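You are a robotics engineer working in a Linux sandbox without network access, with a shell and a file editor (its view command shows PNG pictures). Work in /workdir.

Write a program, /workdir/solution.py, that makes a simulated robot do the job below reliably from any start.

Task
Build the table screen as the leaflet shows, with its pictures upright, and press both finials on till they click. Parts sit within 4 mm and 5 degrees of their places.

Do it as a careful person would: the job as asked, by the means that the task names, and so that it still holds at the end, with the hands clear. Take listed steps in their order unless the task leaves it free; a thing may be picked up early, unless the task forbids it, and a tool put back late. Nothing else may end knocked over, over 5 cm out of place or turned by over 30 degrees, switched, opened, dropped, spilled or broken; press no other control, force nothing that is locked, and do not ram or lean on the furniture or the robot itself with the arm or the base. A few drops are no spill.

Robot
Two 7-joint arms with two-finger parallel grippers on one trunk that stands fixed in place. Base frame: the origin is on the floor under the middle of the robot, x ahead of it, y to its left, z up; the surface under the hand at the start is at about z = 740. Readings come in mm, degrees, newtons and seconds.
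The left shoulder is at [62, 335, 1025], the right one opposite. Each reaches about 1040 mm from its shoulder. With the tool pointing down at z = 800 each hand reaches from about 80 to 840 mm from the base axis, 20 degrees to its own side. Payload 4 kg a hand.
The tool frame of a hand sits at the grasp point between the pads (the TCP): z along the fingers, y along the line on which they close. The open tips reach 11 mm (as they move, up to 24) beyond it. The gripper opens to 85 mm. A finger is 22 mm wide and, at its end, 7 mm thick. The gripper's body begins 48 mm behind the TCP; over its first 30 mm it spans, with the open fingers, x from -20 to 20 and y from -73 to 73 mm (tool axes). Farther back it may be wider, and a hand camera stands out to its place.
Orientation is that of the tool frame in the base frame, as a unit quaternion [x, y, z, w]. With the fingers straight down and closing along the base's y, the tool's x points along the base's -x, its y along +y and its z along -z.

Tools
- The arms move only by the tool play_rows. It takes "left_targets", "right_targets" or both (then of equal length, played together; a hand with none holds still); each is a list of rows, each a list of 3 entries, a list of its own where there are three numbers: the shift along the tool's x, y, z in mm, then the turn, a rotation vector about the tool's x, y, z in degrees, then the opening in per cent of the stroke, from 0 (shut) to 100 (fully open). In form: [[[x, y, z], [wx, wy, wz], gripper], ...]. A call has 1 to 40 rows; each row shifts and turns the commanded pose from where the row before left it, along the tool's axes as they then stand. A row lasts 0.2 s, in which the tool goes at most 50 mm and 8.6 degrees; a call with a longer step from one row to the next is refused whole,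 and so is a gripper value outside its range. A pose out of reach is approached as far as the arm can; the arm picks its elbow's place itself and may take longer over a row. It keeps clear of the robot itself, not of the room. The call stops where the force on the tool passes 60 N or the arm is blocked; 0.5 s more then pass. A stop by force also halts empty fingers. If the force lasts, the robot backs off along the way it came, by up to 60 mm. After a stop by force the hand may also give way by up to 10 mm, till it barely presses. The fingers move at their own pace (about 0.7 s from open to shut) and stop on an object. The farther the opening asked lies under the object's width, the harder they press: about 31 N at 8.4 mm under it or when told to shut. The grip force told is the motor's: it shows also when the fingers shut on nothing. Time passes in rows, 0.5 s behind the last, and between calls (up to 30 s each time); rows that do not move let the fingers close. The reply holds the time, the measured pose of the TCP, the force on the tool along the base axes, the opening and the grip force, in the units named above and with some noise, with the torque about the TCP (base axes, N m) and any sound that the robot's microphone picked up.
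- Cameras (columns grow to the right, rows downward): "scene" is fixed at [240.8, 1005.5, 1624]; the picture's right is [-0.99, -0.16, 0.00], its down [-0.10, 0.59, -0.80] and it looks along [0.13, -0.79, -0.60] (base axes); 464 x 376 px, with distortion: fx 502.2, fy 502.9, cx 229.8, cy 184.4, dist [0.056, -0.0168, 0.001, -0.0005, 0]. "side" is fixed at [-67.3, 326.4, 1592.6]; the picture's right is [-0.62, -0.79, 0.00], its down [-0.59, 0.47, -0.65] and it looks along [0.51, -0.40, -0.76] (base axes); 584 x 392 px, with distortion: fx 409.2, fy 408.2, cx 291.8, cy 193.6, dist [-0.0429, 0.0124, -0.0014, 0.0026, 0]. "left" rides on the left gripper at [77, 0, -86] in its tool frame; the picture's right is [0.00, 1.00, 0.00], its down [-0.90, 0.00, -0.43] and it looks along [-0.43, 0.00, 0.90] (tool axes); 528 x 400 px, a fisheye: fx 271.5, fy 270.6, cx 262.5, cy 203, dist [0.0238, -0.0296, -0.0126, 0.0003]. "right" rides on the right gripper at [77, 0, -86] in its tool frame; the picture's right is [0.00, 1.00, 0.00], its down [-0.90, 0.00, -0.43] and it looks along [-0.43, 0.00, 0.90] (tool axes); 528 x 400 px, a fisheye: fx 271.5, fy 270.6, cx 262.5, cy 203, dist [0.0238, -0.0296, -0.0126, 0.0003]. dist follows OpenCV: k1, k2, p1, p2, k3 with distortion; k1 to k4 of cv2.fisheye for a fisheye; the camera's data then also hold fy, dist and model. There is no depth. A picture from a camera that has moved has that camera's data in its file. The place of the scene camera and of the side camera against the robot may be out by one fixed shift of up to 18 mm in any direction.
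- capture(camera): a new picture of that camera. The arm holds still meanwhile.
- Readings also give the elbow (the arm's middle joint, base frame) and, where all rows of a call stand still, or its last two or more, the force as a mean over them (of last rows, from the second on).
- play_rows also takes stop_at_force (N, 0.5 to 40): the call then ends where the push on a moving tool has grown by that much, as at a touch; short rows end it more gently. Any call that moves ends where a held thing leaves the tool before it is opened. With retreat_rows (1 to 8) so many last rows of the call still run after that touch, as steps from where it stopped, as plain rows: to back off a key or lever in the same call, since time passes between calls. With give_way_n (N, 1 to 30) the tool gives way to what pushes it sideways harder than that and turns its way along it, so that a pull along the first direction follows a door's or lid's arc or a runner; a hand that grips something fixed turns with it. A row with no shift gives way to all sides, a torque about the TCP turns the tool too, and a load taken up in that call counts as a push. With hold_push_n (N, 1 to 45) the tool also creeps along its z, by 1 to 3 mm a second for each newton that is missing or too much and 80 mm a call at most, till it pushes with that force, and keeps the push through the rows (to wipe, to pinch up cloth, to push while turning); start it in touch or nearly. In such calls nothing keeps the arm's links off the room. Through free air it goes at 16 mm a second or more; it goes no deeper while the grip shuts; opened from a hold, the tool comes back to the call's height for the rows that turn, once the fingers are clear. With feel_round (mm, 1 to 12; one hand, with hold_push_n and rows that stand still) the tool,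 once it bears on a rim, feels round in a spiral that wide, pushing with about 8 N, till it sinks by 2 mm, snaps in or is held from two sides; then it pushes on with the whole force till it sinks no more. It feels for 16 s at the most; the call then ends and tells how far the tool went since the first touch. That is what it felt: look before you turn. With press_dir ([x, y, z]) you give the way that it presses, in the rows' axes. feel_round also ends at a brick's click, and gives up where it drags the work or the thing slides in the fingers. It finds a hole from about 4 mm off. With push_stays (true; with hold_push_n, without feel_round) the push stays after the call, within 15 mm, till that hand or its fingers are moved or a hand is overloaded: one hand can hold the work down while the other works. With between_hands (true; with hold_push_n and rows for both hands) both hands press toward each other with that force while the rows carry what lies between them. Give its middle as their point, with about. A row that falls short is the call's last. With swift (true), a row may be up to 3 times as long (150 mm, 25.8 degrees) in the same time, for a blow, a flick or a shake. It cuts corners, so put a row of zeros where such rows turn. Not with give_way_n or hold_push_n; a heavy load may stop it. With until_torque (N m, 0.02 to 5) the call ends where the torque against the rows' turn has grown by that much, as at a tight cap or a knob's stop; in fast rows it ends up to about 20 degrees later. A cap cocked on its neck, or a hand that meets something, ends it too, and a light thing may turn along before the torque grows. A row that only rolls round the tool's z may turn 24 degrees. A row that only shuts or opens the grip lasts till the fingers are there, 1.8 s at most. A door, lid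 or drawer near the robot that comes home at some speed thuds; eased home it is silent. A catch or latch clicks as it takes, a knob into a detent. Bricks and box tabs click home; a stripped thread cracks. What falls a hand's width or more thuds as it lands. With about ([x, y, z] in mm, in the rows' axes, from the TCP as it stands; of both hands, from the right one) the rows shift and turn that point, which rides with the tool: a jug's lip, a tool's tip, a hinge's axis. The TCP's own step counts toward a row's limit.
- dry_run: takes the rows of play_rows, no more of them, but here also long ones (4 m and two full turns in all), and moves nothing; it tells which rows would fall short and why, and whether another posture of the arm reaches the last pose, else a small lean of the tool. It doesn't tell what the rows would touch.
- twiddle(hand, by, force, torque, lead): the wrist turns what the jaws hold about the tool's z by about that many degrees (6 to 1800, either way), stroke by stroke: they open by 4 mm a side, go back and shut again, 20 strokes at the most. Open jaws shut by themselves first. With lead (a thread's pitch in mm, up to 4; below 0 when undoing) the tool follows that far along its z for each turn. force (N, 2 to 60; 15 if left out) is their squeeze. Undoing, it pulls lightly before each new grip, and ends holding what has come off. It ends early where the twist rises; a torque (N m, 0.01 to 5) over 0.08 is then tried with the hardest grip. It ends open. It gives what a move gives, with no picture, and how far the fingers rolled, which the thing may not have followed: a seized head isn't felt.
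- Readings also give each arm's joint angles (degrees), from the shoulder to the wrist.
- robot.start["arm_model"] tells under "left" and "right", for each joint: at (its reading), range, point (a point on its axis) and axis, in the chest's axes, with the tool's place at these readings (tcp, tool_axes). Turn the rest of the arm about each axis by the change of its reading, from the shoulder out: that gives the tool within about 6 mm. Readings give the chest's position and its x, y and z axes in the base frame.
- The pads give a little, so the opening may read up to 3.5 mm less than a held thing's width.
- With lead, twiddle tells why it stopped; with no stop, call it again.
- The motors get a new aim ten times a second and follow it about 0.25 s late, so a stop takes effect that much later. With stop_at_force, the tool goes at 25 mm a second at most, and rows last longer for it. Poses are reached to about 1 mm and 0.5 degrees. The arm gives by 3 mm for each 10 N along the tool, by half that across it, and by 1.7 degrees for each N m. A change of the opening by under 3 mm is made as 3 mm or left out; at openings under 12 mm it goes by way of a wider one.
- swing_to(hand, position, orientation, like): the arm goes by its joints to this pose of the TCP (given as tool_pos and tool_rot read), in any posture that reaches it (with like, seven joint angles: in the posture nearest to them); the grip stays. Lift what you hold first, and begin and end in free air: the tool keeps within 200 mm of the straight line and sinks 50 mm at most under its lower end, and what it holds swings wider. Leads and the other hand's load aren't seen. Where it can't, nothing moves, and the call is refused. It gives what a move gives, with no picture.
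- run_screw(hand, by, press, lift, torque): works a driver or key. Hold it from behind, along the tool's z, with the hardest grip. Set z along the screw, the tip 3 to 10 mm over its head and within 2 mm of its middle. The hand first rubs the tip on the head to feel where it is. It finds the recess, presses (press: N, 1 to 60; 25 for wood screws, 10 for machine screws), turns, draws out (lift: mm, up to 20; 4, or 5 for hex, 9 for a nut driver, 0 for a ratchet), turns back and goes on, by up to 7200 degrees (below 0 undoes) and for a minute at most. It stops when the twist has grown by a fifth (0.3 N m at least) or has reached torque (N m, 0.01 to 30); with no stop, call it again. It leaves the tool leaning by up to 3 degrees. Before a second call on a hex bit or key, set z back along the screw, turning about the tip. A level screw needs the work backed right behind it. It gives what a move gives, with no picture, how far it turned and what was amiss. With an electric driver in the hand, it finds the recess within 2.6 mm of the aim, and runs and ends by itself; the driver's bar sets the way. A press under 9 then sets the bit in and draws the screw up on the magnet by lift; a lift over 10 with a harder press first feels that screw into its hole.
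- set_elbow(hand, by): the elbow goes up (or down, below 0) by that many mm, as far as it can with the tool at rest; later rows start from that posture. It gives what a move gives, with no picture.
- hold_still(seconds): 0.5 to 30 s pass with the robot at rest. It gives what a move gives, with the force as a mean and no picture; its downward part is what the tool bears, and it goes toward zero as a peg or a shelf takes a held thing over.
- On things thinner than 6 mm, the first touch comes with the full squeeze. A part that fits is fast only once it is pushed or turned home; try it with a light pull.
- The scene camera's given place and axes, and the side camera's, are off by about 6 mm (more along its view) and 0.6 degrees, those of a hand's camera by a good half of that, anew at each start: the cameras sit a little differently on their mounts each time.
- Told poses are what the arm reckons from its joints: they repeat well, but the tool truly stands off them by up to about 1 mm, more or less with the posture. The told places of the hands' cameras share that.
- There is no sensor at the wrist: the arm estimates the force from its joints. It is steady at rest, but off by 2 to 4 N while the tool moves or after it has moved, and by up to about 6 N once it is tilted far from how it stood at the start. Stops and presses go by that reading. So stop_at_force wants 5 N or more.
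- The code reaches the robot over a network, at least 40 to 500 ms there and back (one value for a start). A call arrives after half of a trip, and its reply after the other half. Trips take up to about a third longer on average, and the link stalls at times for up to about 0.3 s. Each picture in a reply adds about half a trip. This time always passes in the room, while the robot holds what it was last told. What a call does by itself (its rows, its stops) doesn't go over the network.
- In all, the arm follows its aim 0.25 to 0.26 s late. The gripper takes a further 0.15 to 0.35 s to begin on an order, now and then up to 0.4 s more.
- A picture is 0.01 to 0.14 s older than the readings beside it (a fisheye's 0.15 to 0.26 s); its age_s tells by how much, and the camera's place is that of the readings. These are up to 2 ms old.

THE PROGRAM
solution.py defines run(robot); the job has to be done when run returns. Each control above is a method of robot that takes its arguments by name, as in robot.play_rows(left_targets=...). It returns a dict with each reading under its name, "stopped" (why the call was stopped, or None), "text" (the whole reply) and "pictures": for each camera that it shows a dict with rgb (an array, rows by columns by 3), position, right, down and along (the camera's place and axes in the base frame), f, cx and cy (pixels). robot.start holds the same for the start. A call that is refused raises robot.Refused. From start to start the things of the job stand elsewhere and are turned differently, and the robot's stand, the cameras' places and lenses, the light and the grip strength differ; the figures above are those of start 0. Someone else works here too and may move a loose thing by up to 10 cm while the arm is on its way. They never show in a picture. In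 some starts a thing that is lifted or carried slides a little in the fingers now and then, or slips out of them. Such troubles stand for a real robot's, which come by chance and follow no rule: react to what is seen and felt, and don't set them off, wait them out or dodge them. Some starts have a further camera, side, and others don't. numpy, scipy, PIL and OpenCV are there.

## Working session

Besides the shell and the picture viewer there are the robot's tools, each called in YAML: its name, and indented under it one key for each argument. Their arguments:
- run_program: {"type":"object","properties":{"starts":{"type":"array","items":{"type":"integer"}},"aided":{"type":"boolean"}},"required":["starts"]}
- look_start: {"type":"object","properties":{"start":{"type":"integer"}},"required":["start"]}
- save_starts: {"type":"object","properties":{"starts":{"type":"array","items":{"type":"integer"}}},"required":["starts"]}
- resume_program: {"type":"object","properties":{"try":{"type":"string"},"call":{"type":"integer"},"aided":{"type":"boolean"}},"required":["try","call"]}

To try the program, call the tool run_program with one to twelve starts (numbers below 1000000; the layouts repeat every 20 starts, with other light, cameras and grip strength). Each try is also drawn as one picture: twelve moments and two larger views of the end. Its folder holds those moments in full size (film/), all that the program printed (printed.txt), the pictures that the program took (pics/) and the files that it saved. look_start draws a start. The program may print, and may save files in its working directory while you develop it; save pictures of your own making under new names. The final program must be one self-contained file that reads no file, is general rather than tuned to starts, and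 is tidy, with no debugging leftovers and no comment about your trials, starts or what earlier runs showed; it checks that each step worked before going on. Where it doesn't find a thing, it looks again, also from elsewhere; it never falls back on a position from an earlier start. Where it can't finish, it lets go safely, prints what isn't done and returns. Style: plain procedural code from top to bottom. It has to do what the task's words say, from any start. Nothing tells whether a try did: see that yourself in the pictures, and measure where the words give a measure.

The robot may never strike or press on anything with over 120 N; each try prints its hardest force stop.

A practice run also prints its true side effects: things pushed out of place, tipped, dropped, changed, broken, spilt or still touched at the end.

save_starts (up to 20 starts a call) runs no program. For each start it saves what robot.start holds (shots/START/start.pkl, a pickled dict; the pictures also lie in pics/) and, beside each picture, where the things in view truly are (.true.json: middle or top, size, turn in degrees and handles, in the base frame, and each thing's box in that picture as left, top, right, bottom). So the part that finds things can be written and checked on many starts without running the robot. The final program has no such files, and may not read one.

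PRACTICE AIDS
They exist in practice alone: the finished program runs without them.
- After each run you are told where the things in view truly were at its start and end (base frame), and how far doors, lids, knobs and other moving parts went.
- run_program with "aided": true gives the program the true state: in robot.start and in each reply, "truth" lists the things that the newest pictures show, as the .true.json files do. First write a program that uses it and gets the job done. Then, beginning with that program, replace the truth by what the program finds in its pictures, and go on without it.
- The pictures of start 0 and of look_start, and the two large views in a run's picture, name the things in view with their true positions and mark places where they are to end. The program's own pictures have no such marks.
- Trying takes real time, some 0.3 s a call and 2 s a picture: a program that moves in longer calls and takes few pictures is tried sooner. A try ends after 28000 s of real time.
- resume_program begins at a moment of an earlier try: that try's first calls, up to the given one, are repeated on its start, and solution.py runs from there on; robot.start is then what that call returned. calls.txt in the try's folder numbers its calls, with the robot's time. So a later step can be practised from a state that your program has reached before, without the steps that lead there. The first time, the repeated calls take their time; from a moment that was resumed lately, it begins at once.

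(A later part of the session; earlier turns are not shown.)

```bash
cd /workdir && cat src/f_building.py
```

```text
# ---------------------------------------------------------------- putting parts in

# The heights over its seat at which each part is first lined up, and at which it meets its counterpart.
ARRIVAL = {"brace": 52, "post": 115, "narrow panel": 197, "middle rail": 157, "plum panel": 143, "top rail": 60, "finial": 42}
MOUTH = {"brace": 13.7, "post": 19.7, "narrow panel": 160, "middle rail": 120, "plum panel": 106, "top rail": 22.5, "finial": 10.5}
# The hand cannot follow these two all the way between the posts; they slide the rest down their grooves.
SLIDES_DOWN = {"narrow panel": 50, "middle rail": 35}
# How far a part may be from its supposed pose between the pads, and in its seat.
IN_THE_FINGERS = np.array([3, 0.2, 3, 0.3, 5, 0.2])
IN_ITS_SEAT = np.array([0.3, 0.3, 0.2, 0.2, 0.2, 0.2])
BETWEEN_CAMERAS = np.array([2, 2, 2, 0.15, 0.15, 0.15])
TRACK, TIGHT = ((4, 3), (2, 2)), 4
PADS = shift(z=14)


def lowest_lift(kind, pose, width, others):
    """How near to its seat the hand can bring a part without touching anything, or None if not near enough."""
    def free(lift):
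        return all(clearance(hand_at(shift(z=lift) @ pose, opening), others) > (4 if kind in SLIDES_DOWN else 2.5)
                   for opening in (width + 12, width))

    lowest = SLIDES_DOWN.get(kind, 0)
    if not all(free(lowest + more) for more in (0, 10, 20)):
        return None
    for step in (8, 2):
        while lowest >= step and free(lowest - step):
            lowest -= step
    return lowest


def way_to_seat(hand, item, seat, grasp):
    """Of the seat's like poses, the one in which this hand best puts the part in; the drop that is left
    and how awkward it all is. None if the hand cannot do it."""
    kind, others, base, ways = item["kind"], things_about(item), the_base()["pose"], []
    seats = [] if grasp["rough"] else [seat @ same for same in ALIKE.get(kind, [turn()])]
    for way in sorted(seats, key=lambda one: (base @ one @ grasp["pose"])[:3, 2] @ [-0.5, SIDE[hand], 0]):
        pose = base @ way @ grasp["pose"]
        if len(ways) == 3 or pose[2, 2] > 0.3 or clearance(hand_at(way_in(pose)[-1], grasp["width"] + 12), others) < 3:
            continue
        drop = lowest_lift(kind, pose, grasp["width"], others)
        if drop is not None:
            effort = strain(hand, [shift(z=ARRIVAL[kind]) @ pose, *way_in(shift(z=drop) @ pose)[::4]], others)
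            ways += [(way, drop, effort + drop / 4)] if effort < np.inf else []
    return min(ways, key=lambda way: way[2], default=None)


def takeovers(giver, item, seat, hold):
    """The grasps in which the other hand could take a part from this hold and then seat it."""
    def apart(first, second):
        return distance_between(first, second, 3) > 2.5

    giving = hand_at(hold["pose"], hold["width"] + 12)
    for grasp in [] if hold["rough"] else grasps(item["kind"]):
        taking = hand_at(grasp["pose"], grasp["width"] + 12)
        if (apart(hand_at(hold["pose"], hold["width"]), hand_at(grasp["pose"], grasp["width"]))
                and all(apart(giving, dict(taking, pose=pose)) for pose in way_in(grasp["pose"]))
                and all(apart(taking, dict(giving, pose=pose)) for pose in way_in(hold["pose"])[1:])
                and way_to_seat(OTHER[giver], item, seat, grasp)):
            yield grasp


def ways_to_take(item, holds):
    return [(grasp["cost"] + extra, hand, grasp) for extra, hand in zip((0, 4), hands_for(item)) for grasp in holds]


def direct_grasp(item, seat):
    """The best (hand, grasp, opening) for taking a part and seating it without a change of hold, or None."""
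    best, least = None, np.inf
    for cost, hand, grasp in ways_to_take(item, grasps(item["kind"])):
        room = cost < least and room_to_take(hand, item, grasp)
        way = room and cost + room[1] < least and way_to_seat(hand, item, seat, grasp)
        if way and cost + room[1] + way[2] < least:
            best, least = (hand, grasp, room[0]), cost + room[1] + way[2]
    return best


def open_grasps(item, holds):
    """Some (hand, grasp, opening) with which a part can be taken, the best first."""
    rooms = ((cost, hand, grasp, room_to_take(hand, item, grasp)) for cost, hand, grasp in ways_to_take(item, holds))
    found = islice((one for one in rooms if one[3]), 40)
    return [(hand, grasp, room[0]) for _, hand, grasp, room in sorted(found, key=lambda one: one[0] + 3 * one[3][1])]


def choose_grasp(item, seat):
    """A direct grasp; else one from which the other hand can take over; else any that is good for moving the part."""
    choice = direct_grasp(item, seat)
    if choice:
        return choice
    choices = open_grasps(item, grasps(item["kind"]))
    for hand, grasp, opening in choices[:8]:
        if next(takeovers(hand, item, seat, grasp), None):
            return hand, grasp, opening
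    choices = [one for one in choices if grasp_pose(item, one[1])[2, 2] < -0.98] or open_grasps(item, pinches(item))
    if not choices:
        raise Trouble(f"there is no way to take the {item['kind']}")
    return choices[0]


def watching_poses(hand, point, across):
    """Poses from which this hand's camera sees a point, best from along a level line through it."""
    poses = []
    for swerve in range(0, 360, 20):
        for elevation, cost in ((28, 0), (42, 1), (14, 1.5), (55, 3)):
            towards_eye = carry(turn(z=heading(across) + swerve) @ turn(y=-elevation), X)
            for distance in (200, 250, 310):
                for roll in (0, 90, -90, 180):
                    camera = frame(point + distance * towards_eye, -towards_eye, UP) @ turn(z=roll) @ turn(x=-6)
                    pose = camera @ arms[hand]["fingers"]
                    away = np.linalg.norm(wrist_at(pose) - arms[hand]["points"][1] - [250, 0, 0])
                    poses.append((cost + 5 * np.sin(np.radians(swerve)) ** 2 + distance / 40 + abs(roll) / 180
                                  + max(0, away - 250) / 60, pose))
    return [pose for _, pose in sorted(poses, key=lambda pair: pair[0])]


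def watch(robot, hand, item, point, coming):
    """Brings the free hand to where it sees the held part meet its counterpart, clear of the poses to come."""
    holder, others = OTHER[hand], obstacles(hand)
    others += [hand_at(pose, arms[holder]["width"] + 12) for pose in coming]
    points = carry(item["pose"], item["shape"]["points"][::3])
    points = points[np.argsort(np.linalg.norm(points - point, axis=1))[:len(points) * 2 // 3]]
    points = np.vstack([points, points - [0, 0, 30]])
    blockers = [one for one in things_about(item) if one["kind"] != "base"] + [hand_at(where(holder), arms[holder]["width"])]
    arms[hand]["offset"] = None
    if arms[hand]["opening"] < 85:
        set_opening(robot, hand, 85.0)
    for most_hidden, most_strain in ((0.25, 3), (0.25, 9), (0.5, 9)):
        tried = 0
        for pose in watching_poses(hand, point, where(holder)[:3, 1]):
            if tried == 6 or SIDE[hand] * (wrist_at(pose) - wrist_at(where(holder)))[1] < 40:
                continue
            eye = (pose @ inverse(arms[hand]["fingers"]))[:3, 3]
            hidden = cast(eye, unit(points - eye), blockers)[0] < np.linalg.norm(points - eye, axis=1) - 12
            if hidden.mean() < most_hidden and clearance_along(hand, [pose], others) > 20 and strain(
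                    hand, [pose], others) < most_strain:
                if travel(robot, hand, pose):
                    return
                tried += 1
        park(robot, hand)
    raise Trouble(f"the {hand} hand finds no place to watch from")


def fit_frame(views, rounds, loose=(), between=BETWEEN_CAMERAS):
    """Fits the base with its parts and the second camera, and with them some (part, pivot, spread) that have play."""
    whole = [the_base()] + seated()
    freedoms = [([item], pivot, spread) for item, pivot, spread in loose]
    freedoms += [(whole, the_base()["pose"], [2, 2, 0.5, 0.08, 0.08, 1]), (views[1:], None, between)]
    items = whole + [item for item, _, _ in loose if not among(item, whole)]
    return fit(views, items, scene + [view["gripper"] for view in views], freedoms, rounds)


def look_at_frame(robot, hand):
    """Both hands' views, with the base and its parts found in them as this hand's camera sees the world.

    As long as the watching hand stays where it is, so does the small offset between the two cameras."""
    views, watcher = look(robot, hand, OTHER[hand]), arms[OTHER[hand]]
    for _ in range(3):
        supposed, told = the_base()["pose"], views[1]["pose"]
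        set_base(supposed)
        if watcher["offset"] is None:
            shares = fit_frame(views, ((9, 6, 4), (3, 2)))
        else:
            views[1]["pose"] = told @ watcher["offset"]
            shares = fit_frame(views, TRACK, between=BETWEEN_CAMERAS / TIGHT)
        if max(shares[0], np.mean(sorted(shares)[-3:])) > (0.38 if watcher["offset"] is None else 0.5):
            if watcher["offset"] is None:
                watcher["offset"] = inverse(told) @ views[1]["pose"]
            return views
        set_base(supposed)
        views = [corrected(view) for view in views]
        if watcher["offset"] is None and not find_base(views, around(the_base(), 260)):
            break
        watcher["offset"] = None
    raise Trouble("the base is not where it was")


def between_pads(hand, pose):
    """The pose nearest to this one that a part can take by sliding and turning between the pads."""
    pads, first = where(hand) @ PADS, inverse(PADS) @ arms[hand]["first grip"]
    return pads @ nudge(step_between(pads, pose @ inverse(first)) * [1, 0, 1, 0, 1, 0]) @ first


def measure_in_hand(robot, hand, item):
    """Learns where the frame is and how the part sits in the fingers. Tells whether that is much as supposed."""
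    views, arm = look_at_frame(robot, hand), arms[hand]
    pads, supposed = where(hand) @ PADS, between_pads(hand, where(hand) @ arm["grip"])
    slides = [(0, down, 0) for down in (0, 7, 14, 21, 28, -7)]
    wider = list(product((0, 5, -5), (0, 7, 14, 21, 28, -7, -14, -21, -28), (0,))) + list(
        product((0,), (0, 7, 14, 21), (10, -10, 22, -22)))
    for changes in (slides, wider):
        guesses = [pads @ shift(x, 0, z) @ turn(y=angle) @ inverse(pads) @ supposed for x, z, angle in changes]
        share = best_of(views, item, guesses, (pads, IN_THE_FINGERS))
        if share > 0.58:
            break
    if share < 0.3:
        item["pose"] = supposed
        raise Trouble(f"the {item['kind']} cannot be made out in the hand")
    item["pose"] = between_pads(hand, item["pose"])
    fit_frame(views, ((3, 2, 2),), [(item, pads, IN_THE_FINGERS)] + [(part, None, IN_ITS_SEAT) for part in seated()],
              BETWEEN_CAMERAS / TIGHT)
    arm["grip"] = inverse(where(hand)) @ item["pose"]
    distance, angle = gap(inverse(supposed) @ pads, inverse(item["pose"]) @ pads)
    return distance < 7 and angle < 10


def over_seat(seat, lift):
    """The pose of a part so high over its seat. What goes between or onto the posts follows their lean."""
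    base, posts = the_base()["pose"], [part for part in seated() if part["kind"] == "post"]
    if len(posts) < 2:
        return shift(z=lift) @ base @ seat
    level = min(seat[2, 3] + lift - 33, 180) * UP
    due = np.array([carry(post["seat"], level) for post in posts])
    lean = np.array([carry(inverse(base) @ post["pose"], level) for post in posts]) - due
    slope = (lean[1] - lean[0]) / (due[1, 0] - due[0, 0])
    x, y, _ = lean.mean(0) + slope * seat[0, 3] + seat[:3, 3]
    return base @ shift(x, y, lift) @ turn(z=np.degrees(slope[1])) @ shift(-seat[0, 3]) @ seat


def tool_over(hand, seat, lift, aside=np.eye(4)):
    return over_seat(seat, lift) @ aside @ inverse(arms[hand]["grip"])


def misfit(item, pose):
    """How far the part's foot is from that of a pose, across and upward, and by what angle it is turned."""
    offset = item["pose"][:3, 3] - pose[:3, 3]
    angle = np.degrees(np.arccos(min(1.0, item["pose"][2, 2]))) if item["kind"] == "finial" else gap(item["pose"], pose)[1]
    return np.linalg.norm(offset[:2]), offset[2], angle


def half_length(item):
    return 80 if item["shape"]["half"][0] > 50 else 8


def height_left(item, seat):
    """How far the higher end of the part's foot is over its seat."""
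    return misfit(item, the_base()["pose"] @ seat)[1] + half_length(item) * abs(item["pose"][2, 0])


def line_up(robot, hand, item, seat, lift, aside=np.eye(4)):
    """Holds the part over its seat and corrects the hand till the pictures show it there."""
    for _ in range(4):
        if not measure_in_hand(robot, hand, item):
            raise Trouble(f"the {item['kind']} has slid in the fingers")
        across, up, angle = misfit(item, over_seat(seat, lift))
        if across > 20:
            raise Trouble("the base has been moved")
        go(robot, hand, tool_over(hand, seat, lift, aside), 4, stop_at_force=10)
        if across < 3 and abs(up) < 4 and angle < (5 if item["kind"] == "finial" else 2):
            return
    raise Trouble(f"the {item['kind']} does not line up")


def enter(robot, hand, item, seat):
    """Lowers the part a little way into its counterpart. Where it meets the rim, it tries again beside, in a spiral."""
    kind, mouth = item["kind"], MOUTH[item["kind"]]
    for attempt in range(16):
        radius = 0.6 * np.sqrt(max(0, attempt - 1))
        twist = min(1.5, np.degrees(radius / half_length(item))) * np.sin(1.7 * attempt)
        aside = shift(*carry(turn(z=137.5 * attempt), radius * X)) @ turn(z=twist)
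        line_up(robot, hand, item, seat, mouth + 6, aside)
        move(robot, hand, tool_over(hand, seat, mouth - 6, aside), 1.5, stop_at_force=7)
        if height_left(item, seat) < mouth - 3:
            measure_in_hand(robot, hand, item)
            if height_left(item, seat) < mouth - 3:
                return
        go(robot, hand, shift(z=max(8, mouth + 6 - misfit(item, over_seat(seat, 0))[1] + half_length(item) * abs(
            item["pose"][2, 0]))) @ aimed(hand), 3)
    raise Trouble(f"the {kind} does not find its way in")


def slide_home(robot, hand, item, seat, drop):
    for force in (8, 14, 20):
        move(robot, hand, tool_over(hand, seat, drop or -1.5), 2, stop_at_force=force)
        if height_left(item, seat) < drop + 2.5:
            return
        measure_in_hand(robot, hand, item)


def press_till_click(robot, hand, item, seat):
    for _ in range(3):
        move(robot, hand, tool_over(hand, seat, -7), 0.7, stop_at_force=35)
        if clicked():
            return
        measure_in_hand(robot, hand, item)
        if height_left(item, seat) < 1:
            return
    raise Trouble("the finial does not click")


def check_seat(robot, hand, item, seat):
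    item["pose"] = the_base()["pose"] @ seat
    if not sits_in(look_at_frame(robot, hand), item, seat):
        raise Trouble(f"the {item['kind']} does not sit in its place")


def seat_part(robot, hand, item, seat, drop):
    """Takes the held part to its seat, puts it in, lets go and looks whether it sits."""
    kind = item["kind"]
    coming = way_in(tool_over(hand, seat, drop))[::4]
    reach(robot, hand, tool_over(hand, seat, ARRIVAL[kind]), coming)
    watch(robot, OTHER[hand], item, over_seat(seat, MOUTH[kind] + (55 if kind == "post" else 10))[:3, 3], coming)
    sounds.clear()
    try:
        for lift, following in ((ARRIVAL[kind], 69), (69, MOUTH[kind] + 6)) if kind == "post" else (
                (ARRIVAL[kind], MOUTH[kind] + 6),):
            line_up(robot, hand, item, seat, lift)
            go(robot, hand, tool_over(hand, seat, following), 3, stop_at_force=8)
        enter(robot, hand, item, seat)
        if kind == "finial":
            press_till_click(robot, hand, item, seat)
        else:
            slide_home(robot, hand, item, seat, drop)
    except Trouble:
        if arms[hand]["held"] and height_left(item, seat) < ARRIVAL[kind]:
            move(robot, hand, shift(z=ARRIVAL[kind] - height_left(item, seat)) @ aimed(hand), 3, stop_at_force=10)
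        raise
    let_go(robot, hand, rise=12)
    check_seat(robot, hand, item, seat)


def meeting_poses(giver, item, grasp):
    """Poses of a held part at which both hands can hold it, leaning in from their own sides."""
    taker, hold, others = OTHER[giver], inverse(arms[giver]["grip"]), things_about(item)
    own, new = hold[:3, 2], grasp["pose"][:3, 2]
    between = frame((hold[:3, 3] + grasp["pose"][:3, 3]) / 2, own + new, own - new)
    for z, y, x, yaw, lean in product((860, 950, 1060), (0, 130, -130, 250, -250), (520, 440, 600), (0, 30, -30), (0, 25)):
        pose = shift(x, y, z) @ turn(z=yaw) @ turn(y=-lean) @ frame((0, 0, 0), -Z, Y if giver == "right" else -Y) @ inverse(between)
        giving, taking = (way_in(pose @ one)[::4] for one in (hold, grasp["pose"]))
        if clearance(dict(item, pose=pose), others) < 30 or min(clearance(hand_at(one, 50), others) for one in giving + taking) < 30:
            continue
        joints = next(postures(giver, giving, others), None)
        if joints is not None and strain(giver, giving, others) + strain(taker, taking, others + limbs(giver, joints)) < 5:
            yield pose


def hand_over(robot, giver, item, seat):
    """Passes the part to the other hand in a grasp that is good for seating it. Tells whether there was one."""
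    taker = OTHER[giver]
    for grasp in islice(takeovers(giver, item, seat, present_grasp(giver)), 6):
        pose = next(meeting_poses(giver, item, grasp), None)
        if pose is None:
            continue
        giving = way_in(pose @ inverse(arms[giver]["grip"]))[::4]
        reach(robot, giver, giving[0], giving[1:])
        set_opening(robot, taker, grasp["width"] + 12)
        taking = item["pose"] @ grasp["pose"]
        if not travel(robot, taker, taking @ shift(z=-1.6 * STAND_OFF), [taking]):
            park(robot, taker)
            if not travel(robot, taker, taking @ shift(z=-1.6 * STAND_OFF), [taking]):
                raise Trouble(f"the {taker} hand cannot get at the {item['kind']}")
        for back in (STAND_OFF, STAND_OFF - 20):
            go(robot, taker, item["pose"] @ grasp["pose"] @ shift(z=-back), 10, stop_at_force=10)
            views = look(robot, taker, giver)
            if fit(views, [item], scene + [view["gripper"] for view in views], [
                    ([item], where(giver) @ PADS, [3, 1.2, 3, 3, 5, 3]), (views[1:], None, BETWEEN_CAMERAS)])[0] < 0.3:
                raise Trouble(f"the {item['kind']} cannot be made out in the hand")
            arms[giver]["grip"] = inverse(where(giver)) @ item["pose"]
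        close_on(robot, taker, item, grasp, item["pose"] @ grasp["pose"])
        let_go(robot, giver)
        go(robot, giver, aimed(giver) @ shift(z=-50), 15)
        return True
    return False


def fit_part(robot, kind, seat):
    """Gets a part of this kind into a hand that can seat it, and seats it."""
    for _ in range(5):
        if holder():
            hand = holder()
            item, grasp = arms[hand]["held"], present_grasp(hand)
        else:
            loose = [item for item in of_kind(kind) if "seat" not in item]
            if not loose:
                raise Trouble(f"no {kind} is to be seen")
            in_the_way = [item for item in loose if clearance(item, [the_base()] + seated()) < 10]
            item = next((item for item in in_the_way or loose if direct_grasp(item, seat)), (in_the_way or loose)[0])
            hand, grasp = pick_up(robot, item, lambda: choose_grasp(item, seat))
        way = way_to_seat(hand, item, seat, grasp)
        if way:
            seat_part(robot, hand, item, *way[:2])
            return
        if grasp["rough"] or not hand_over(robot, hand, item, seat):
            lay_down(robot, hand, lambda: direct_grasp(item, seat))
    raise Trouble(f"no hand can bring the {kind} to its seat")


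def build(robot):
    """Works through the leaflet; after a mishap it looks afresh and goes on from what it sees."""
    mishaps, must_look = 0, True
    while len(seated()) < len(SEATS) and mishaps < 8:
        done = len(seated())
        try:
            if must_look:
                survey(robot, (0, 0, 25, -25)[mishaps % 4])
            else:
                fit_part(robot, *SEATS[done])
            mishaps, must_look = mishaps * (len(seated()) == done), False
        except (Trouble, robot.Refused) as trouble:
            print(f"Trying again: {trouble}")
            mishaps += 1
            must_look = must_look or holder() is None or mishaps % 3 == 0


def finish(robot):
    """Leaves both hands empty and clear of the work."""
    for hand in HANDS:
        try:
            if arms[hand]["held"]:
                lay_down(robot, hand, lambda: True)
            park(robot, hand)
        except (Trouble, robot.Refused) as trouble:
            print(f"While clearing away: {trouble}")


def run(robot):
    set_up_arms(robot.start)
    views = [make_view(robot.start["pictures"][hand], hand, where(hand), arms[hand]["width"]) for hand in HANDS]
    for view in views:
        learn_table_looks(view)
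    scene[:] = [thing("table", shift(z=TABLE)), thing("mast", shift(z=TABLE)), find_wall(views[1])]
    build(robot)
    finish(robot)
    missing = [kind for kind, _ in SEATS[len(seated()):]]
    print(f"Not done: {', '.join(missing)}" if missing else "The screen is built.")
```

```bash
cd /workdir && cat tools/ed.py; cat tools/build.sh; cat tools/rec.py; cat tools/mockall.sh; grep -n "failed_holds" -r src tools | head -20
```

```text
def sub(p,a,b):
    s=open(p).read(); assert s.count(a)==1,(p,a,s.count(a)); open(p,'w').write(s.replace(a,b))
def cut(p,a,b,new):
    s=open(p).read(); i=s.index(a); j=s.index(b,i) if b else len(s); open(p,'w').write(s[:i]+new+s[j:])
A,B,C,D,E,F=['/workdir/src/'+n for n in('a_shapes.py','b_vision.py','c_motion.py','d_finding.py','e_grasping.py','f_building.py')]
#!/bin/bash
# usage: build.sh [extra.py]  -> solution.py with recorder
cd /workdir; cat src/[a-z]_*.py $1 tools/rec.py > solution.py; python3 -m py_compile solution.py && wc -l solution.py


# ---- practice only: record every reply
import pickle as _pk, time as _tm, traceback as _tb, zlib as _zl, base64 as _b64, copy as _cp
_run = run
_NAME = {'base':'screen base','brace':'carved brace','post':'grooved post','plum panel':'plum blossom panel','finial':'brass finial','leaflet':'screen leaflet'}
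class _Rec:
    def __init__(s, r): s._r = r; s.start = r.start; s.Refused = r.Refused; s.log = [('start', {}, r.start)]; s.snaps = []; s.truth = []; s.t = 0; s.share = 0
    def __getattr__(s, n):
        def f(**k):
            try: o = getattr(s._r, n)(**k)
            except s.Refused as e: s.log.append((n, k, ('refused', str(e)))); _say('REFUSED', n, e); raise
            s.log.append((n, k, o)); s.t = o.get('time_s', s.t)
            if n != 'capture' and o.get('truth'): s.now = o['truth']
            if n == 'capture': s.truth = (o.get('truth') or []) + (s.truth if s.log[-2][0] == 'capture' else [])
            heard = [l for l in o['text'].split('\n') if not l.startswith(('time_s', 'left', 'right', 'chest')) and l.strip()] if n != 'capture' else []
            if o.get('stopped') or heard: _say('stop:', o.get('stopped'), heard, [o.get(h + '_ft_force') for h in HANDS])
            return o
        return f
def _say(*a):
    with open('notes.txt', 'a') as f: print(f'[{len(_R.log) - 1} t{_R.t:.0f}]', *a, file=f)
def _show(tag, hand, *names):
    o = _R.log[-1][2]
    print(tag, round(_R.t), np.round(arms[hand]['pose'][:3, 3], 1), arms[hand]['force'], (o.get('stopped') or '')[:17], [l[:90] for l in o['text'].split('\n') if not l.startswith(('time_s', 'left', 'right', 'chest', 'stopped')) and l.strip()] or '', end=' ')
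    for n in names:
        c = [t for t in _R.now if t['name'] == _NAME.get(n, n)]
        if c:
            t = min(c, key=lambda t: np.linalg.norm((arms[hand]['pose'][:3, 3] - t['centre']) * [1, 1, .2])); print('|', n[:4], *[int(v) for v in t['centre']], 'y', int(t['yaw']), 't', t['tilt'], 'foot', int(t['foot_top_z'][0] - 773), end=' ')
    print()
def _state():
    sc = [{k: v for k, v in i.items() if k != 'shape'} for i in scene]
    ar = {h: dict(a, held=next((n for n, i in enumerate(scene) if i is a['held']), None)) for h, a in arms.items()}
    return _cp.deepcopy((sc, ar))
def _restore(st):
    scene[:] = [dict(i, shape=SHAPES[i['kind']]) for i in st[0]]
    for h, a in st[1].items(): arms[h] = dict(a, held=None if a['held'] is None else scene[a['held']])
def _err(it):
    c = [t for t in _R.truth if t['name'] == _NAME.get(it['kind'], it['kind'])]
    if not c: return ''
    p = middle_of(it); t = min(c, key=lambda t: np.linalg.norm(p - t['centre']))
    ax = it['pose'][:3, 2] if it['kind'] == 'finial' else it['pose'][:3, 0]
    per = 180 if it['kind'] in ALIKE and it['kind'] != 'finial' else 360
    off = 90 if it['kind'] in ('leaflet', 'post board', 'panel board', 'brace') else 0
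    return f"E{np.round(p - t['centre'], 1)} y{(heading(ax) - t['yaw'] - off + per / 2) % per - per / 2:.1f} t{np.degrees(np.arccos(min(1, it['pose'][2, 2]))):.1f}/{t['tilt']}"
def _wrap(name, after=None):
    f = globals().get(name)
    if f is None: return
    def g(robot, *a, **k):
        idx = lambda x: ('item', next((n for n, i in enumerate(scene) if i is x), None)) if isinstance(x, dict) and 'shape' in x else None if callable(x) else x
        _R.snaps.append((name, len(_R.log) - 1, [idx(x) for x in a], _state()))
        old = [x['pose'] if isinstance(x, dict) and 'shape' in x else None for x in a]
        try: r = f(robot, *a, **k)
        except Trouble as e: _say(name, 'TROUBLE', e); raise
        try:
            if after: after(r, old, *a)
        except Exception as e: _say('REC ERROR', name, repr(e))
        return r
    globals()[name] = g
def _after_item(tag):
    def after(r, old, hand, item, *a):
        _say(tag, hand[0], item['kind'], np.round(np.array(r if r is not None else 0, float), 2), round(_R.share, 2), 'd', np.round(step_between(old[1] @ shift(*item['shape']['middle']), item['pose'] @ shift(*item['shape']['middle'])), 1), _err(item), ('| base ' + _err(the_base()) + ''.join(' p' + str(np.round(carry(inverse(the_base()['pose']) @ p['pose'], 175 * UP) - carry(p['seat'], 175 * UP), 1)[:2]) for p in seated() if p['kind'] == 'post')) if tag in ('meas', 'seat') else '')
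    return after
_wrap('measure_in_hand', _after_item('meas')); _wrap('check_seat', _after_item('seat')); _wrap('look_around', lambda r, old, item: _after_item('around')(0, [0] + old, '-', item)); _wrap('look_closely', _after_item('close')); _wrap('fit_part'); _wrap('hand_over', lambda r, *a: _say('HAND OVER', r)); _wrap('lay_down', lambda *a: _say('LAID DOWN')); _wrap('seat_part'); _wrap('close_on', lambda r, o, h, i, g, *a: _say('grip', h[0], i['kind'], arms[h]['width'], 'cost', g['cost']))
_bo, _bm = best_of, best_match
def best_of(*a): _R.share = _bo(*a); return _R.share
def best_match(*a):
    r = _bm(*a); _R.share = r['share'] if r else 0; return r
_wrap('survey', lambda *a: _say('survey', [(i['kind'][:8], round(i.get('share', 0), 2)) for i in scene[3:]]))
def run(robot):
    global _R
    np.set_printoptions(precision=2, suppress=True, linewidth=250, legacy='1.25')
    r = _R = _Rec(robot); t = _tm.time()
    try:
        if '_RESUME' in globals():
            _restore(_pk.loads(_b64.b64decode(_RESUME))); take_readings(r.start)
            for _a in arms.values(): _a['aim'] = _a['pose']
            globals().get('experiment', build)(r)
        else: _run(r)
    except Exception: _tb.print_exc(limit=-3)
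    finally:
        for e in r.log:
            if isinstance(e[2], dict) and e[0] != 'start':
                for p in e[2].get('pictures', {}).values(): p['rgb'] = None
        _pk.dump(r.log, open('log.pkl', 'wb')); _pk.dump(r.snaps, open('snaps.pkl', 'wb')); print('real', round(_tm.time() - t), 'cpu', round(_tm.process_time()), 'sim', r.t)
#!/bin/bash
cd /workdir; export OMP_NUM_THREADS=1 OPENBLAS_NUM_THREADS=1
echo ${@:-$(seq 0 19)} | tr ' ' '\n' | xargs -P 2 -n 1 python3 tools/mock.py 2>&1
src/e_grasping.py:23:failed_holds = []
src/e_grasping.py:85:    failures = sum(np.all(np.array(gap(pose @ same, one)) < (3, 10)) for one in failed_holds for same in HALF_TURNS)
src/e_grasping.py:180:        failed_holds.append(pose)
```

```bash
cd /workdir && cp -r src /tmp/src_019a && python3 - <<'EOF'
exec(open('/workdir/tools/ed.py').read())
sub(B,"BEHIND = 2\n","")
sub(B,"(distance < far + BEHIND)","(distance < far + 2)")
sub(C,'''"opening": 85.0, "held": None, "grip": None, "lens": np.eye(4), "bias": np.zeros(3)}''',
 '''"opening": 85.0, "held": None, "grip": None,
                      "lens": np.eye(4), "bias": np.zeros(3), "offset": None}''')
sub(F,"TRACK, TIGHT = ((4, 3), (2, 2)), 4\n","")
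sub(F,"fit_frame(views, TRACK, between=BETWEEN_CAMERAS / TIGHT)","fit_frame(views, ((4, 3), (2, 2)), between=BETWEEN_CAMERAS / 4)")
sub(F,"BETWEEN_CAMERAS / TIGHT)","BETWEEN_CAMERAS / 4)")
sub(E,"failed_holds = []\n",'''failed_holds = []
failed_seatings = {hand: [] for hand in HANDS}


def count_near(pose, poses):
    return sum(np.all(np.array(gap(pose, one)) < (3, 10)) for one in poses)
''')
sub(E,"sum(np.all(np.array(gap(pose @ same, one)) < (3, 10)) for one in failed_holds for same in HALF_TURNS)","sum(count_near(pose @ same, failed_holds) for same in HALF_TURNS)")
sub(F,'''        drop = lowest_lift(kind, pose, grasp["width"], others)
        if drop is not None:
            effort = strain(hand, [shift(z=ARRIVAL[kind]) @ pose, *way_in(shift(z=drop) @ pose)[::4]], others)
            ways += [(way, drop, effort + drop / 4)] if effort < np.inf else []
''','''        drop, failures = lowest_lift(kind, pose, grasp["width"], others), count_near(pose, failed_seatings[hand])
        if drop is not None and failures < 3:
            effort = strain(hand, [shift(z=ARRIVAL[kind]) @ pose, *way_in(shift(z=drop) @ pose)[::4]], others)
            if effort < np.inf:
                ways.append((way, drop, effort + drop / 4 + 3 * failures))
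''')
cut(F,"def seat_part(","def meeting_poses",'''def seat_part(robot, hand, item, seat, drop):
    """Takes the held part to its seat, puts it in, lets go and looks whether it sits."""
    kind, seated_pose = item["kind"], the_base()["pose"] @ seat @ inverse(arms[hand]["grip"])
    lifts = [ARRIVAL[kind], 69, MOUTH[kind] + 6] if kind == "post" else [ARRIVAL[kind], MOUTH[kind] + 6]
    watched = over_seat(seat, MOUTH[kind] + (55 if kind == "post" else 10))[:3, 3]
    coming = way_in(tool_over(hand, seat, drop))[::4]
    failed_seatings[hand].append(seated_pose)
    reach(robot, hand, tool_over(hand, seat, ARRIVAL[kind]), coming)
    watch(robot, OTHER[hand], item, watched, coming)
    sounds.clear()
    try:
        for lift, lower in zip(lifts, lifts[1:]):
            line_up(robot, hand, item, seat, lift)
            go(robot, hand, tool_over(hand, seat, lower), 3, stop_at_force=8)
        enter(robot, hand, item, seat)
        if kind == "finial":
            press_till_click(robot, hand, item, seat)
        else:
            slide_home(robot, hand, item, seat, drop)
    except Trouble:
        if arms[hand]["held"] and height_left(item, seat) < ARRIVAL[kind]:
            move(robot, hand, shift(z=ARRIVAL[kind] - height_left(item, seat)) @ aimed(hand), 3, stop_at_force=10)
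        raise
    failed_seatings[hand].pop()
    let_go(robot, hand, rise=12)
    check_seat(robot, hand, item, seat)


''')
sub(F,'''        go(robot, hand, shift(z=max(8, mouth + 6 - misfit(item, over_seat(seat, 0))[1] + half_length(item) * abs(
            item["pose"][2, 0]))) @ aimed(hand), 3)
''','''        lower_end = misfit(item, over_seat(seat, 0))[1] - slant(item)
        go(robot, hand, shift(z=max(8, mouth + 6 - lower_end)) @ aimed(hand), 3)
''')
sub(F,'''def height_left(item, seat):
    """How far the higher end of the part's foot is over its seat."""
    return misfit(item, the_base()["pose"] @ seat)[1] + half_length(item) * abs(item["pose"][2, 0])
''','''def slant(item):
    """How far the ends of the part's foot are above and below its middle."""
    return half_length(item) * abs(item["pose"][2, 0])


def height_left(item, seat):
    """How far the higher end of the part's foot is over its seat."""
    return misfit(item, the_base()["pose"] @ seat)[1] + slant(item)
''')
sub(F,"mishaps < 8:","mishaps < 10:")
sub(D,'''    slots += [(kind, the_base()["pose"] @ seat) for kind, seat in SEATS[len(seated()):][:not first_time]]
''','''    if not first_time:
        slots += [(kind, the_base()["pose"] @ seat) for kind, seat in SEATS[len(seated()):][:1]]
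''')
sub(E,'''        width, slant = np.ptp(between[:, 1]), np.linalg.norm(unit(second - first)[::2])
        for bite in (7, 5, 3) if width < 70 and slant < 0.4 and max(abs(first[0]), abs(second[0])) < 9.5 else ():
''','''        width, skew = np.ptp(between[:, 1]), np.linalg.norm(unit(second - first)[::2])
        if width > 70 or skew > 0.4 or max(abs(first[0]), abs(second[0])) > 9.5:
            continue
        for bite in (7, 5, 3):
''')
sub(E,"cost = 10 * slant +","cost = 10 * skew +")
EOF
time FIRST=1 tools/mockall.sh 2>&1 | tail -25
```

```text
0 ok cpu 15 sim 765 calls 299 swings 58 bra:r0/2 bra:r0/1 bra:r0/2 bra:r0/4 pos:r0/5 pos:r0/2 nar:l8/3 mid:l8/1 plu:l0/1 top:l0/1 fin:r90/4 LAY_DOWN fin:r90/3
1 ok cpu 17 sim 733 calls 268 swings 53 bra:r0/2 bra:r0/3 bra:r0/2 bra:r0/3 pos:r0/3 pos:r0/2 nar:l8/3 mid:l8/1 plu:l0/1 top:l8/1 fin:l90/3 fin:r90/3
3 ok cpu 12 sim 712 calls 273 swings 57 bra:r0/2 bra:r0/2 bra:r0/3 bra:r0/3 pos:r0/2 pos:r0/3 nar:l8/3 mid:l8/1 plu:l0/2 top:l0/1 fin:r90/4 fin:r75/3
2 ok cpu 14 sim 748 calls 277 swings 56 bra:r0/2 bra:r0/2 bra:r0/2 bra:r0/1 pos:r0/3 pos:r0/2 nar:l8/3 mid:l8/3 plu:l0/1 top:l0/1 fin:r90/4 fin:r90/3
5 ok cpu 18 sim 742 calls 284 swings 62 bra:r0/2 bra:r0/3 bra:r0/4 bra:r0/3 pos:r0/3 pos:r0/3 nar:l8/3 mid:l8/1 plu:l0/1 top:l0/1 fin:r90/5 fin:r90/4
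4 ok cpu 19 sim 788 calls 308 swings 63 bra:r0/2 bra:r0/1 bra:r0/2 bra:r0/2 pos:r16/3 pos:r0/2 nar:l8/3 mid:l8/1 plu:l0/2 top:l0/5 fin:r75/4 LAY_DOWN fin:r90/4
6 ok cpu 18 sim 849 calls 314 swings 61 bra:r0/2 bra:r0/2 bra:r0/3 bra:r0/3 pos:r0/2 pos:r0/3 nar:l8/3 mid:l8/1 plu:l0/2 top:l8/1 LAY_DOWN fin:r90/4 LAY_DOWN fin:r75/3
8 ok cpu 16 sim 778 calls 287 swings 64 bra:r0/2 bra:r0/3 bra:r0/3 bra:r0/1 pos:r0/2 pos:r0/5 nar:l8/3 mid:l8/1 plu:l0/3 top:l0/1 fin:r90/4 fin:r90/4
7 ok cpu 43 sim 789 calls 303 swings 63 bra:r0/2 bra:r0/3 bra:r0/2 bra:r0/4 pos:r0/4 pos:r0/2 nar:l8/3 mid:l0/1 plu:l0/1 top:l0/3 HAND_OVER LAY_DOWN fin:l90/2 fin:r90/4
9 ok cpu 15 sim 777 calls 286 swings 60 bra:r0/2 bra:r0/1 bra:r0/2 bra:r0/1 pos:r0/3 pos:r0/2 nar:l8/3 mid:l8/3 plu:l0/3 top:l0/4 fin:r90/4 fin:r90/3
10 ok cpu 17 sim 759 calls 288 swings 57 bra:r0/2 bra:r0/2 bra:r0/2 bra:r0/2 pos:r0/3 pos:r0/2 nar:l8/3 mid:l8/1 plu:l0/1 top:l0/1 fin:r75/3 fin:r90/4
11 ok cpu 19 sim 771 calls 292 swings 63 bra:r0/2 bra:r0/3 bra:r0/2 bra:r0/3 pos:r0/2 pos:r0/3 nar:l8/3 mid:l8/1 plu:l0/4 top:l0/1 fin:r90/3 LAY_DOWN fin:r90/3
12 ok cpu 23 sim 842 calls 322 swings 70 bra:r0/2 bra:r8/2 bra:r0/2 bra:r0/4 pos:r0/2 pos:r0/2 nar:l8/3 mid:l8/5 plu:l0/1 HAND_OVERTrue top:r0/3 fin:r75/3 LAY_DOWN fin:r90/4
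13 ok cpu 19 sim 814 calls 299 swings 67 bra:r0/2 bra:r8/3 bra:r0/2 bra:r0/3 pos:r0/3 pos:r0/2 nar:l8/4 mid:l8/2 plu:l0/2 top:l8/5 fin:r75/3 LAY_DOWN fin:r90/4
14 ok cpu 24 sim 756 calls 297 swings 58 bra:r0/2 bra:r0/3 bra:r0/2 bra:r0/1 pos:r0/2 pos:r8/4 nar:l8/3 mid:l8/1 plu:l0/2 top:l0/1 fin:r90/3 LAY_DOWN fin:r75/3
15 ok cpu 25 sim 865 calls 306 swings 67 bra:r0/2 bra:r0/3 bra:r0/2 bra:r0/3 pos:r0/2 pos:r0/2 nar:l8/3 mid:l0/3 plu:l0/3 top:l8/5 fin:l90/3 LAY_DOWN fin:r90/4
16 ok cpu 15 sim 723 calls 280 swings 60 bra:r0/4 bra:r0/1 bra:r0/2 bra:r0/1 pos:r0/4 pos:r0/3 nar:l8/3 mid:l8/1 plu:l0/1 top:l0/1 fin:r90/3 fin:r90/4
17 ok cpu 20 sim 789 calls 293 swings 58 bra:r0/2 bra:r0/1 bra:r0/3 bra:r0/1 pos:r0/2 pos:r0/2 nar:l8/3 mid:l8/3 plu:l0/1 HAND_OVERTrue top:r0/2 fin:r90/3 fin:r90/3
18 ok cpu 19 sim 780 calls 297 swings 68 bra:r0/2 bra:r0/3 bra:r0/2 bra:r0/3 pos:r0/2 pos:r0/3 nar:l8/3 mid:l8/3 plu:l0/4 top:l0/1 fin:r90/5 LAY_DOWN fin:r90/3
19 ok cpu 18 sim 791 calls 285 swings 62 bra:r0/3 bra:r0/1 bra:r0/4 bra:r0/1 pos:r0/3 pos:r0/4 nar:l8/3 mid:l8/1 plu:l0/1 top:l0/1 fin:r90/5 fin:l90/3
real	3m21.704s
user	6m31.407s
sys	0m1.029s
```

```bash
cd /workdir && rm -rf /tmp/src_019 && cp -r src /tmp/src_019 && tools/build.sh
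```

```text
1940 solution.py
```

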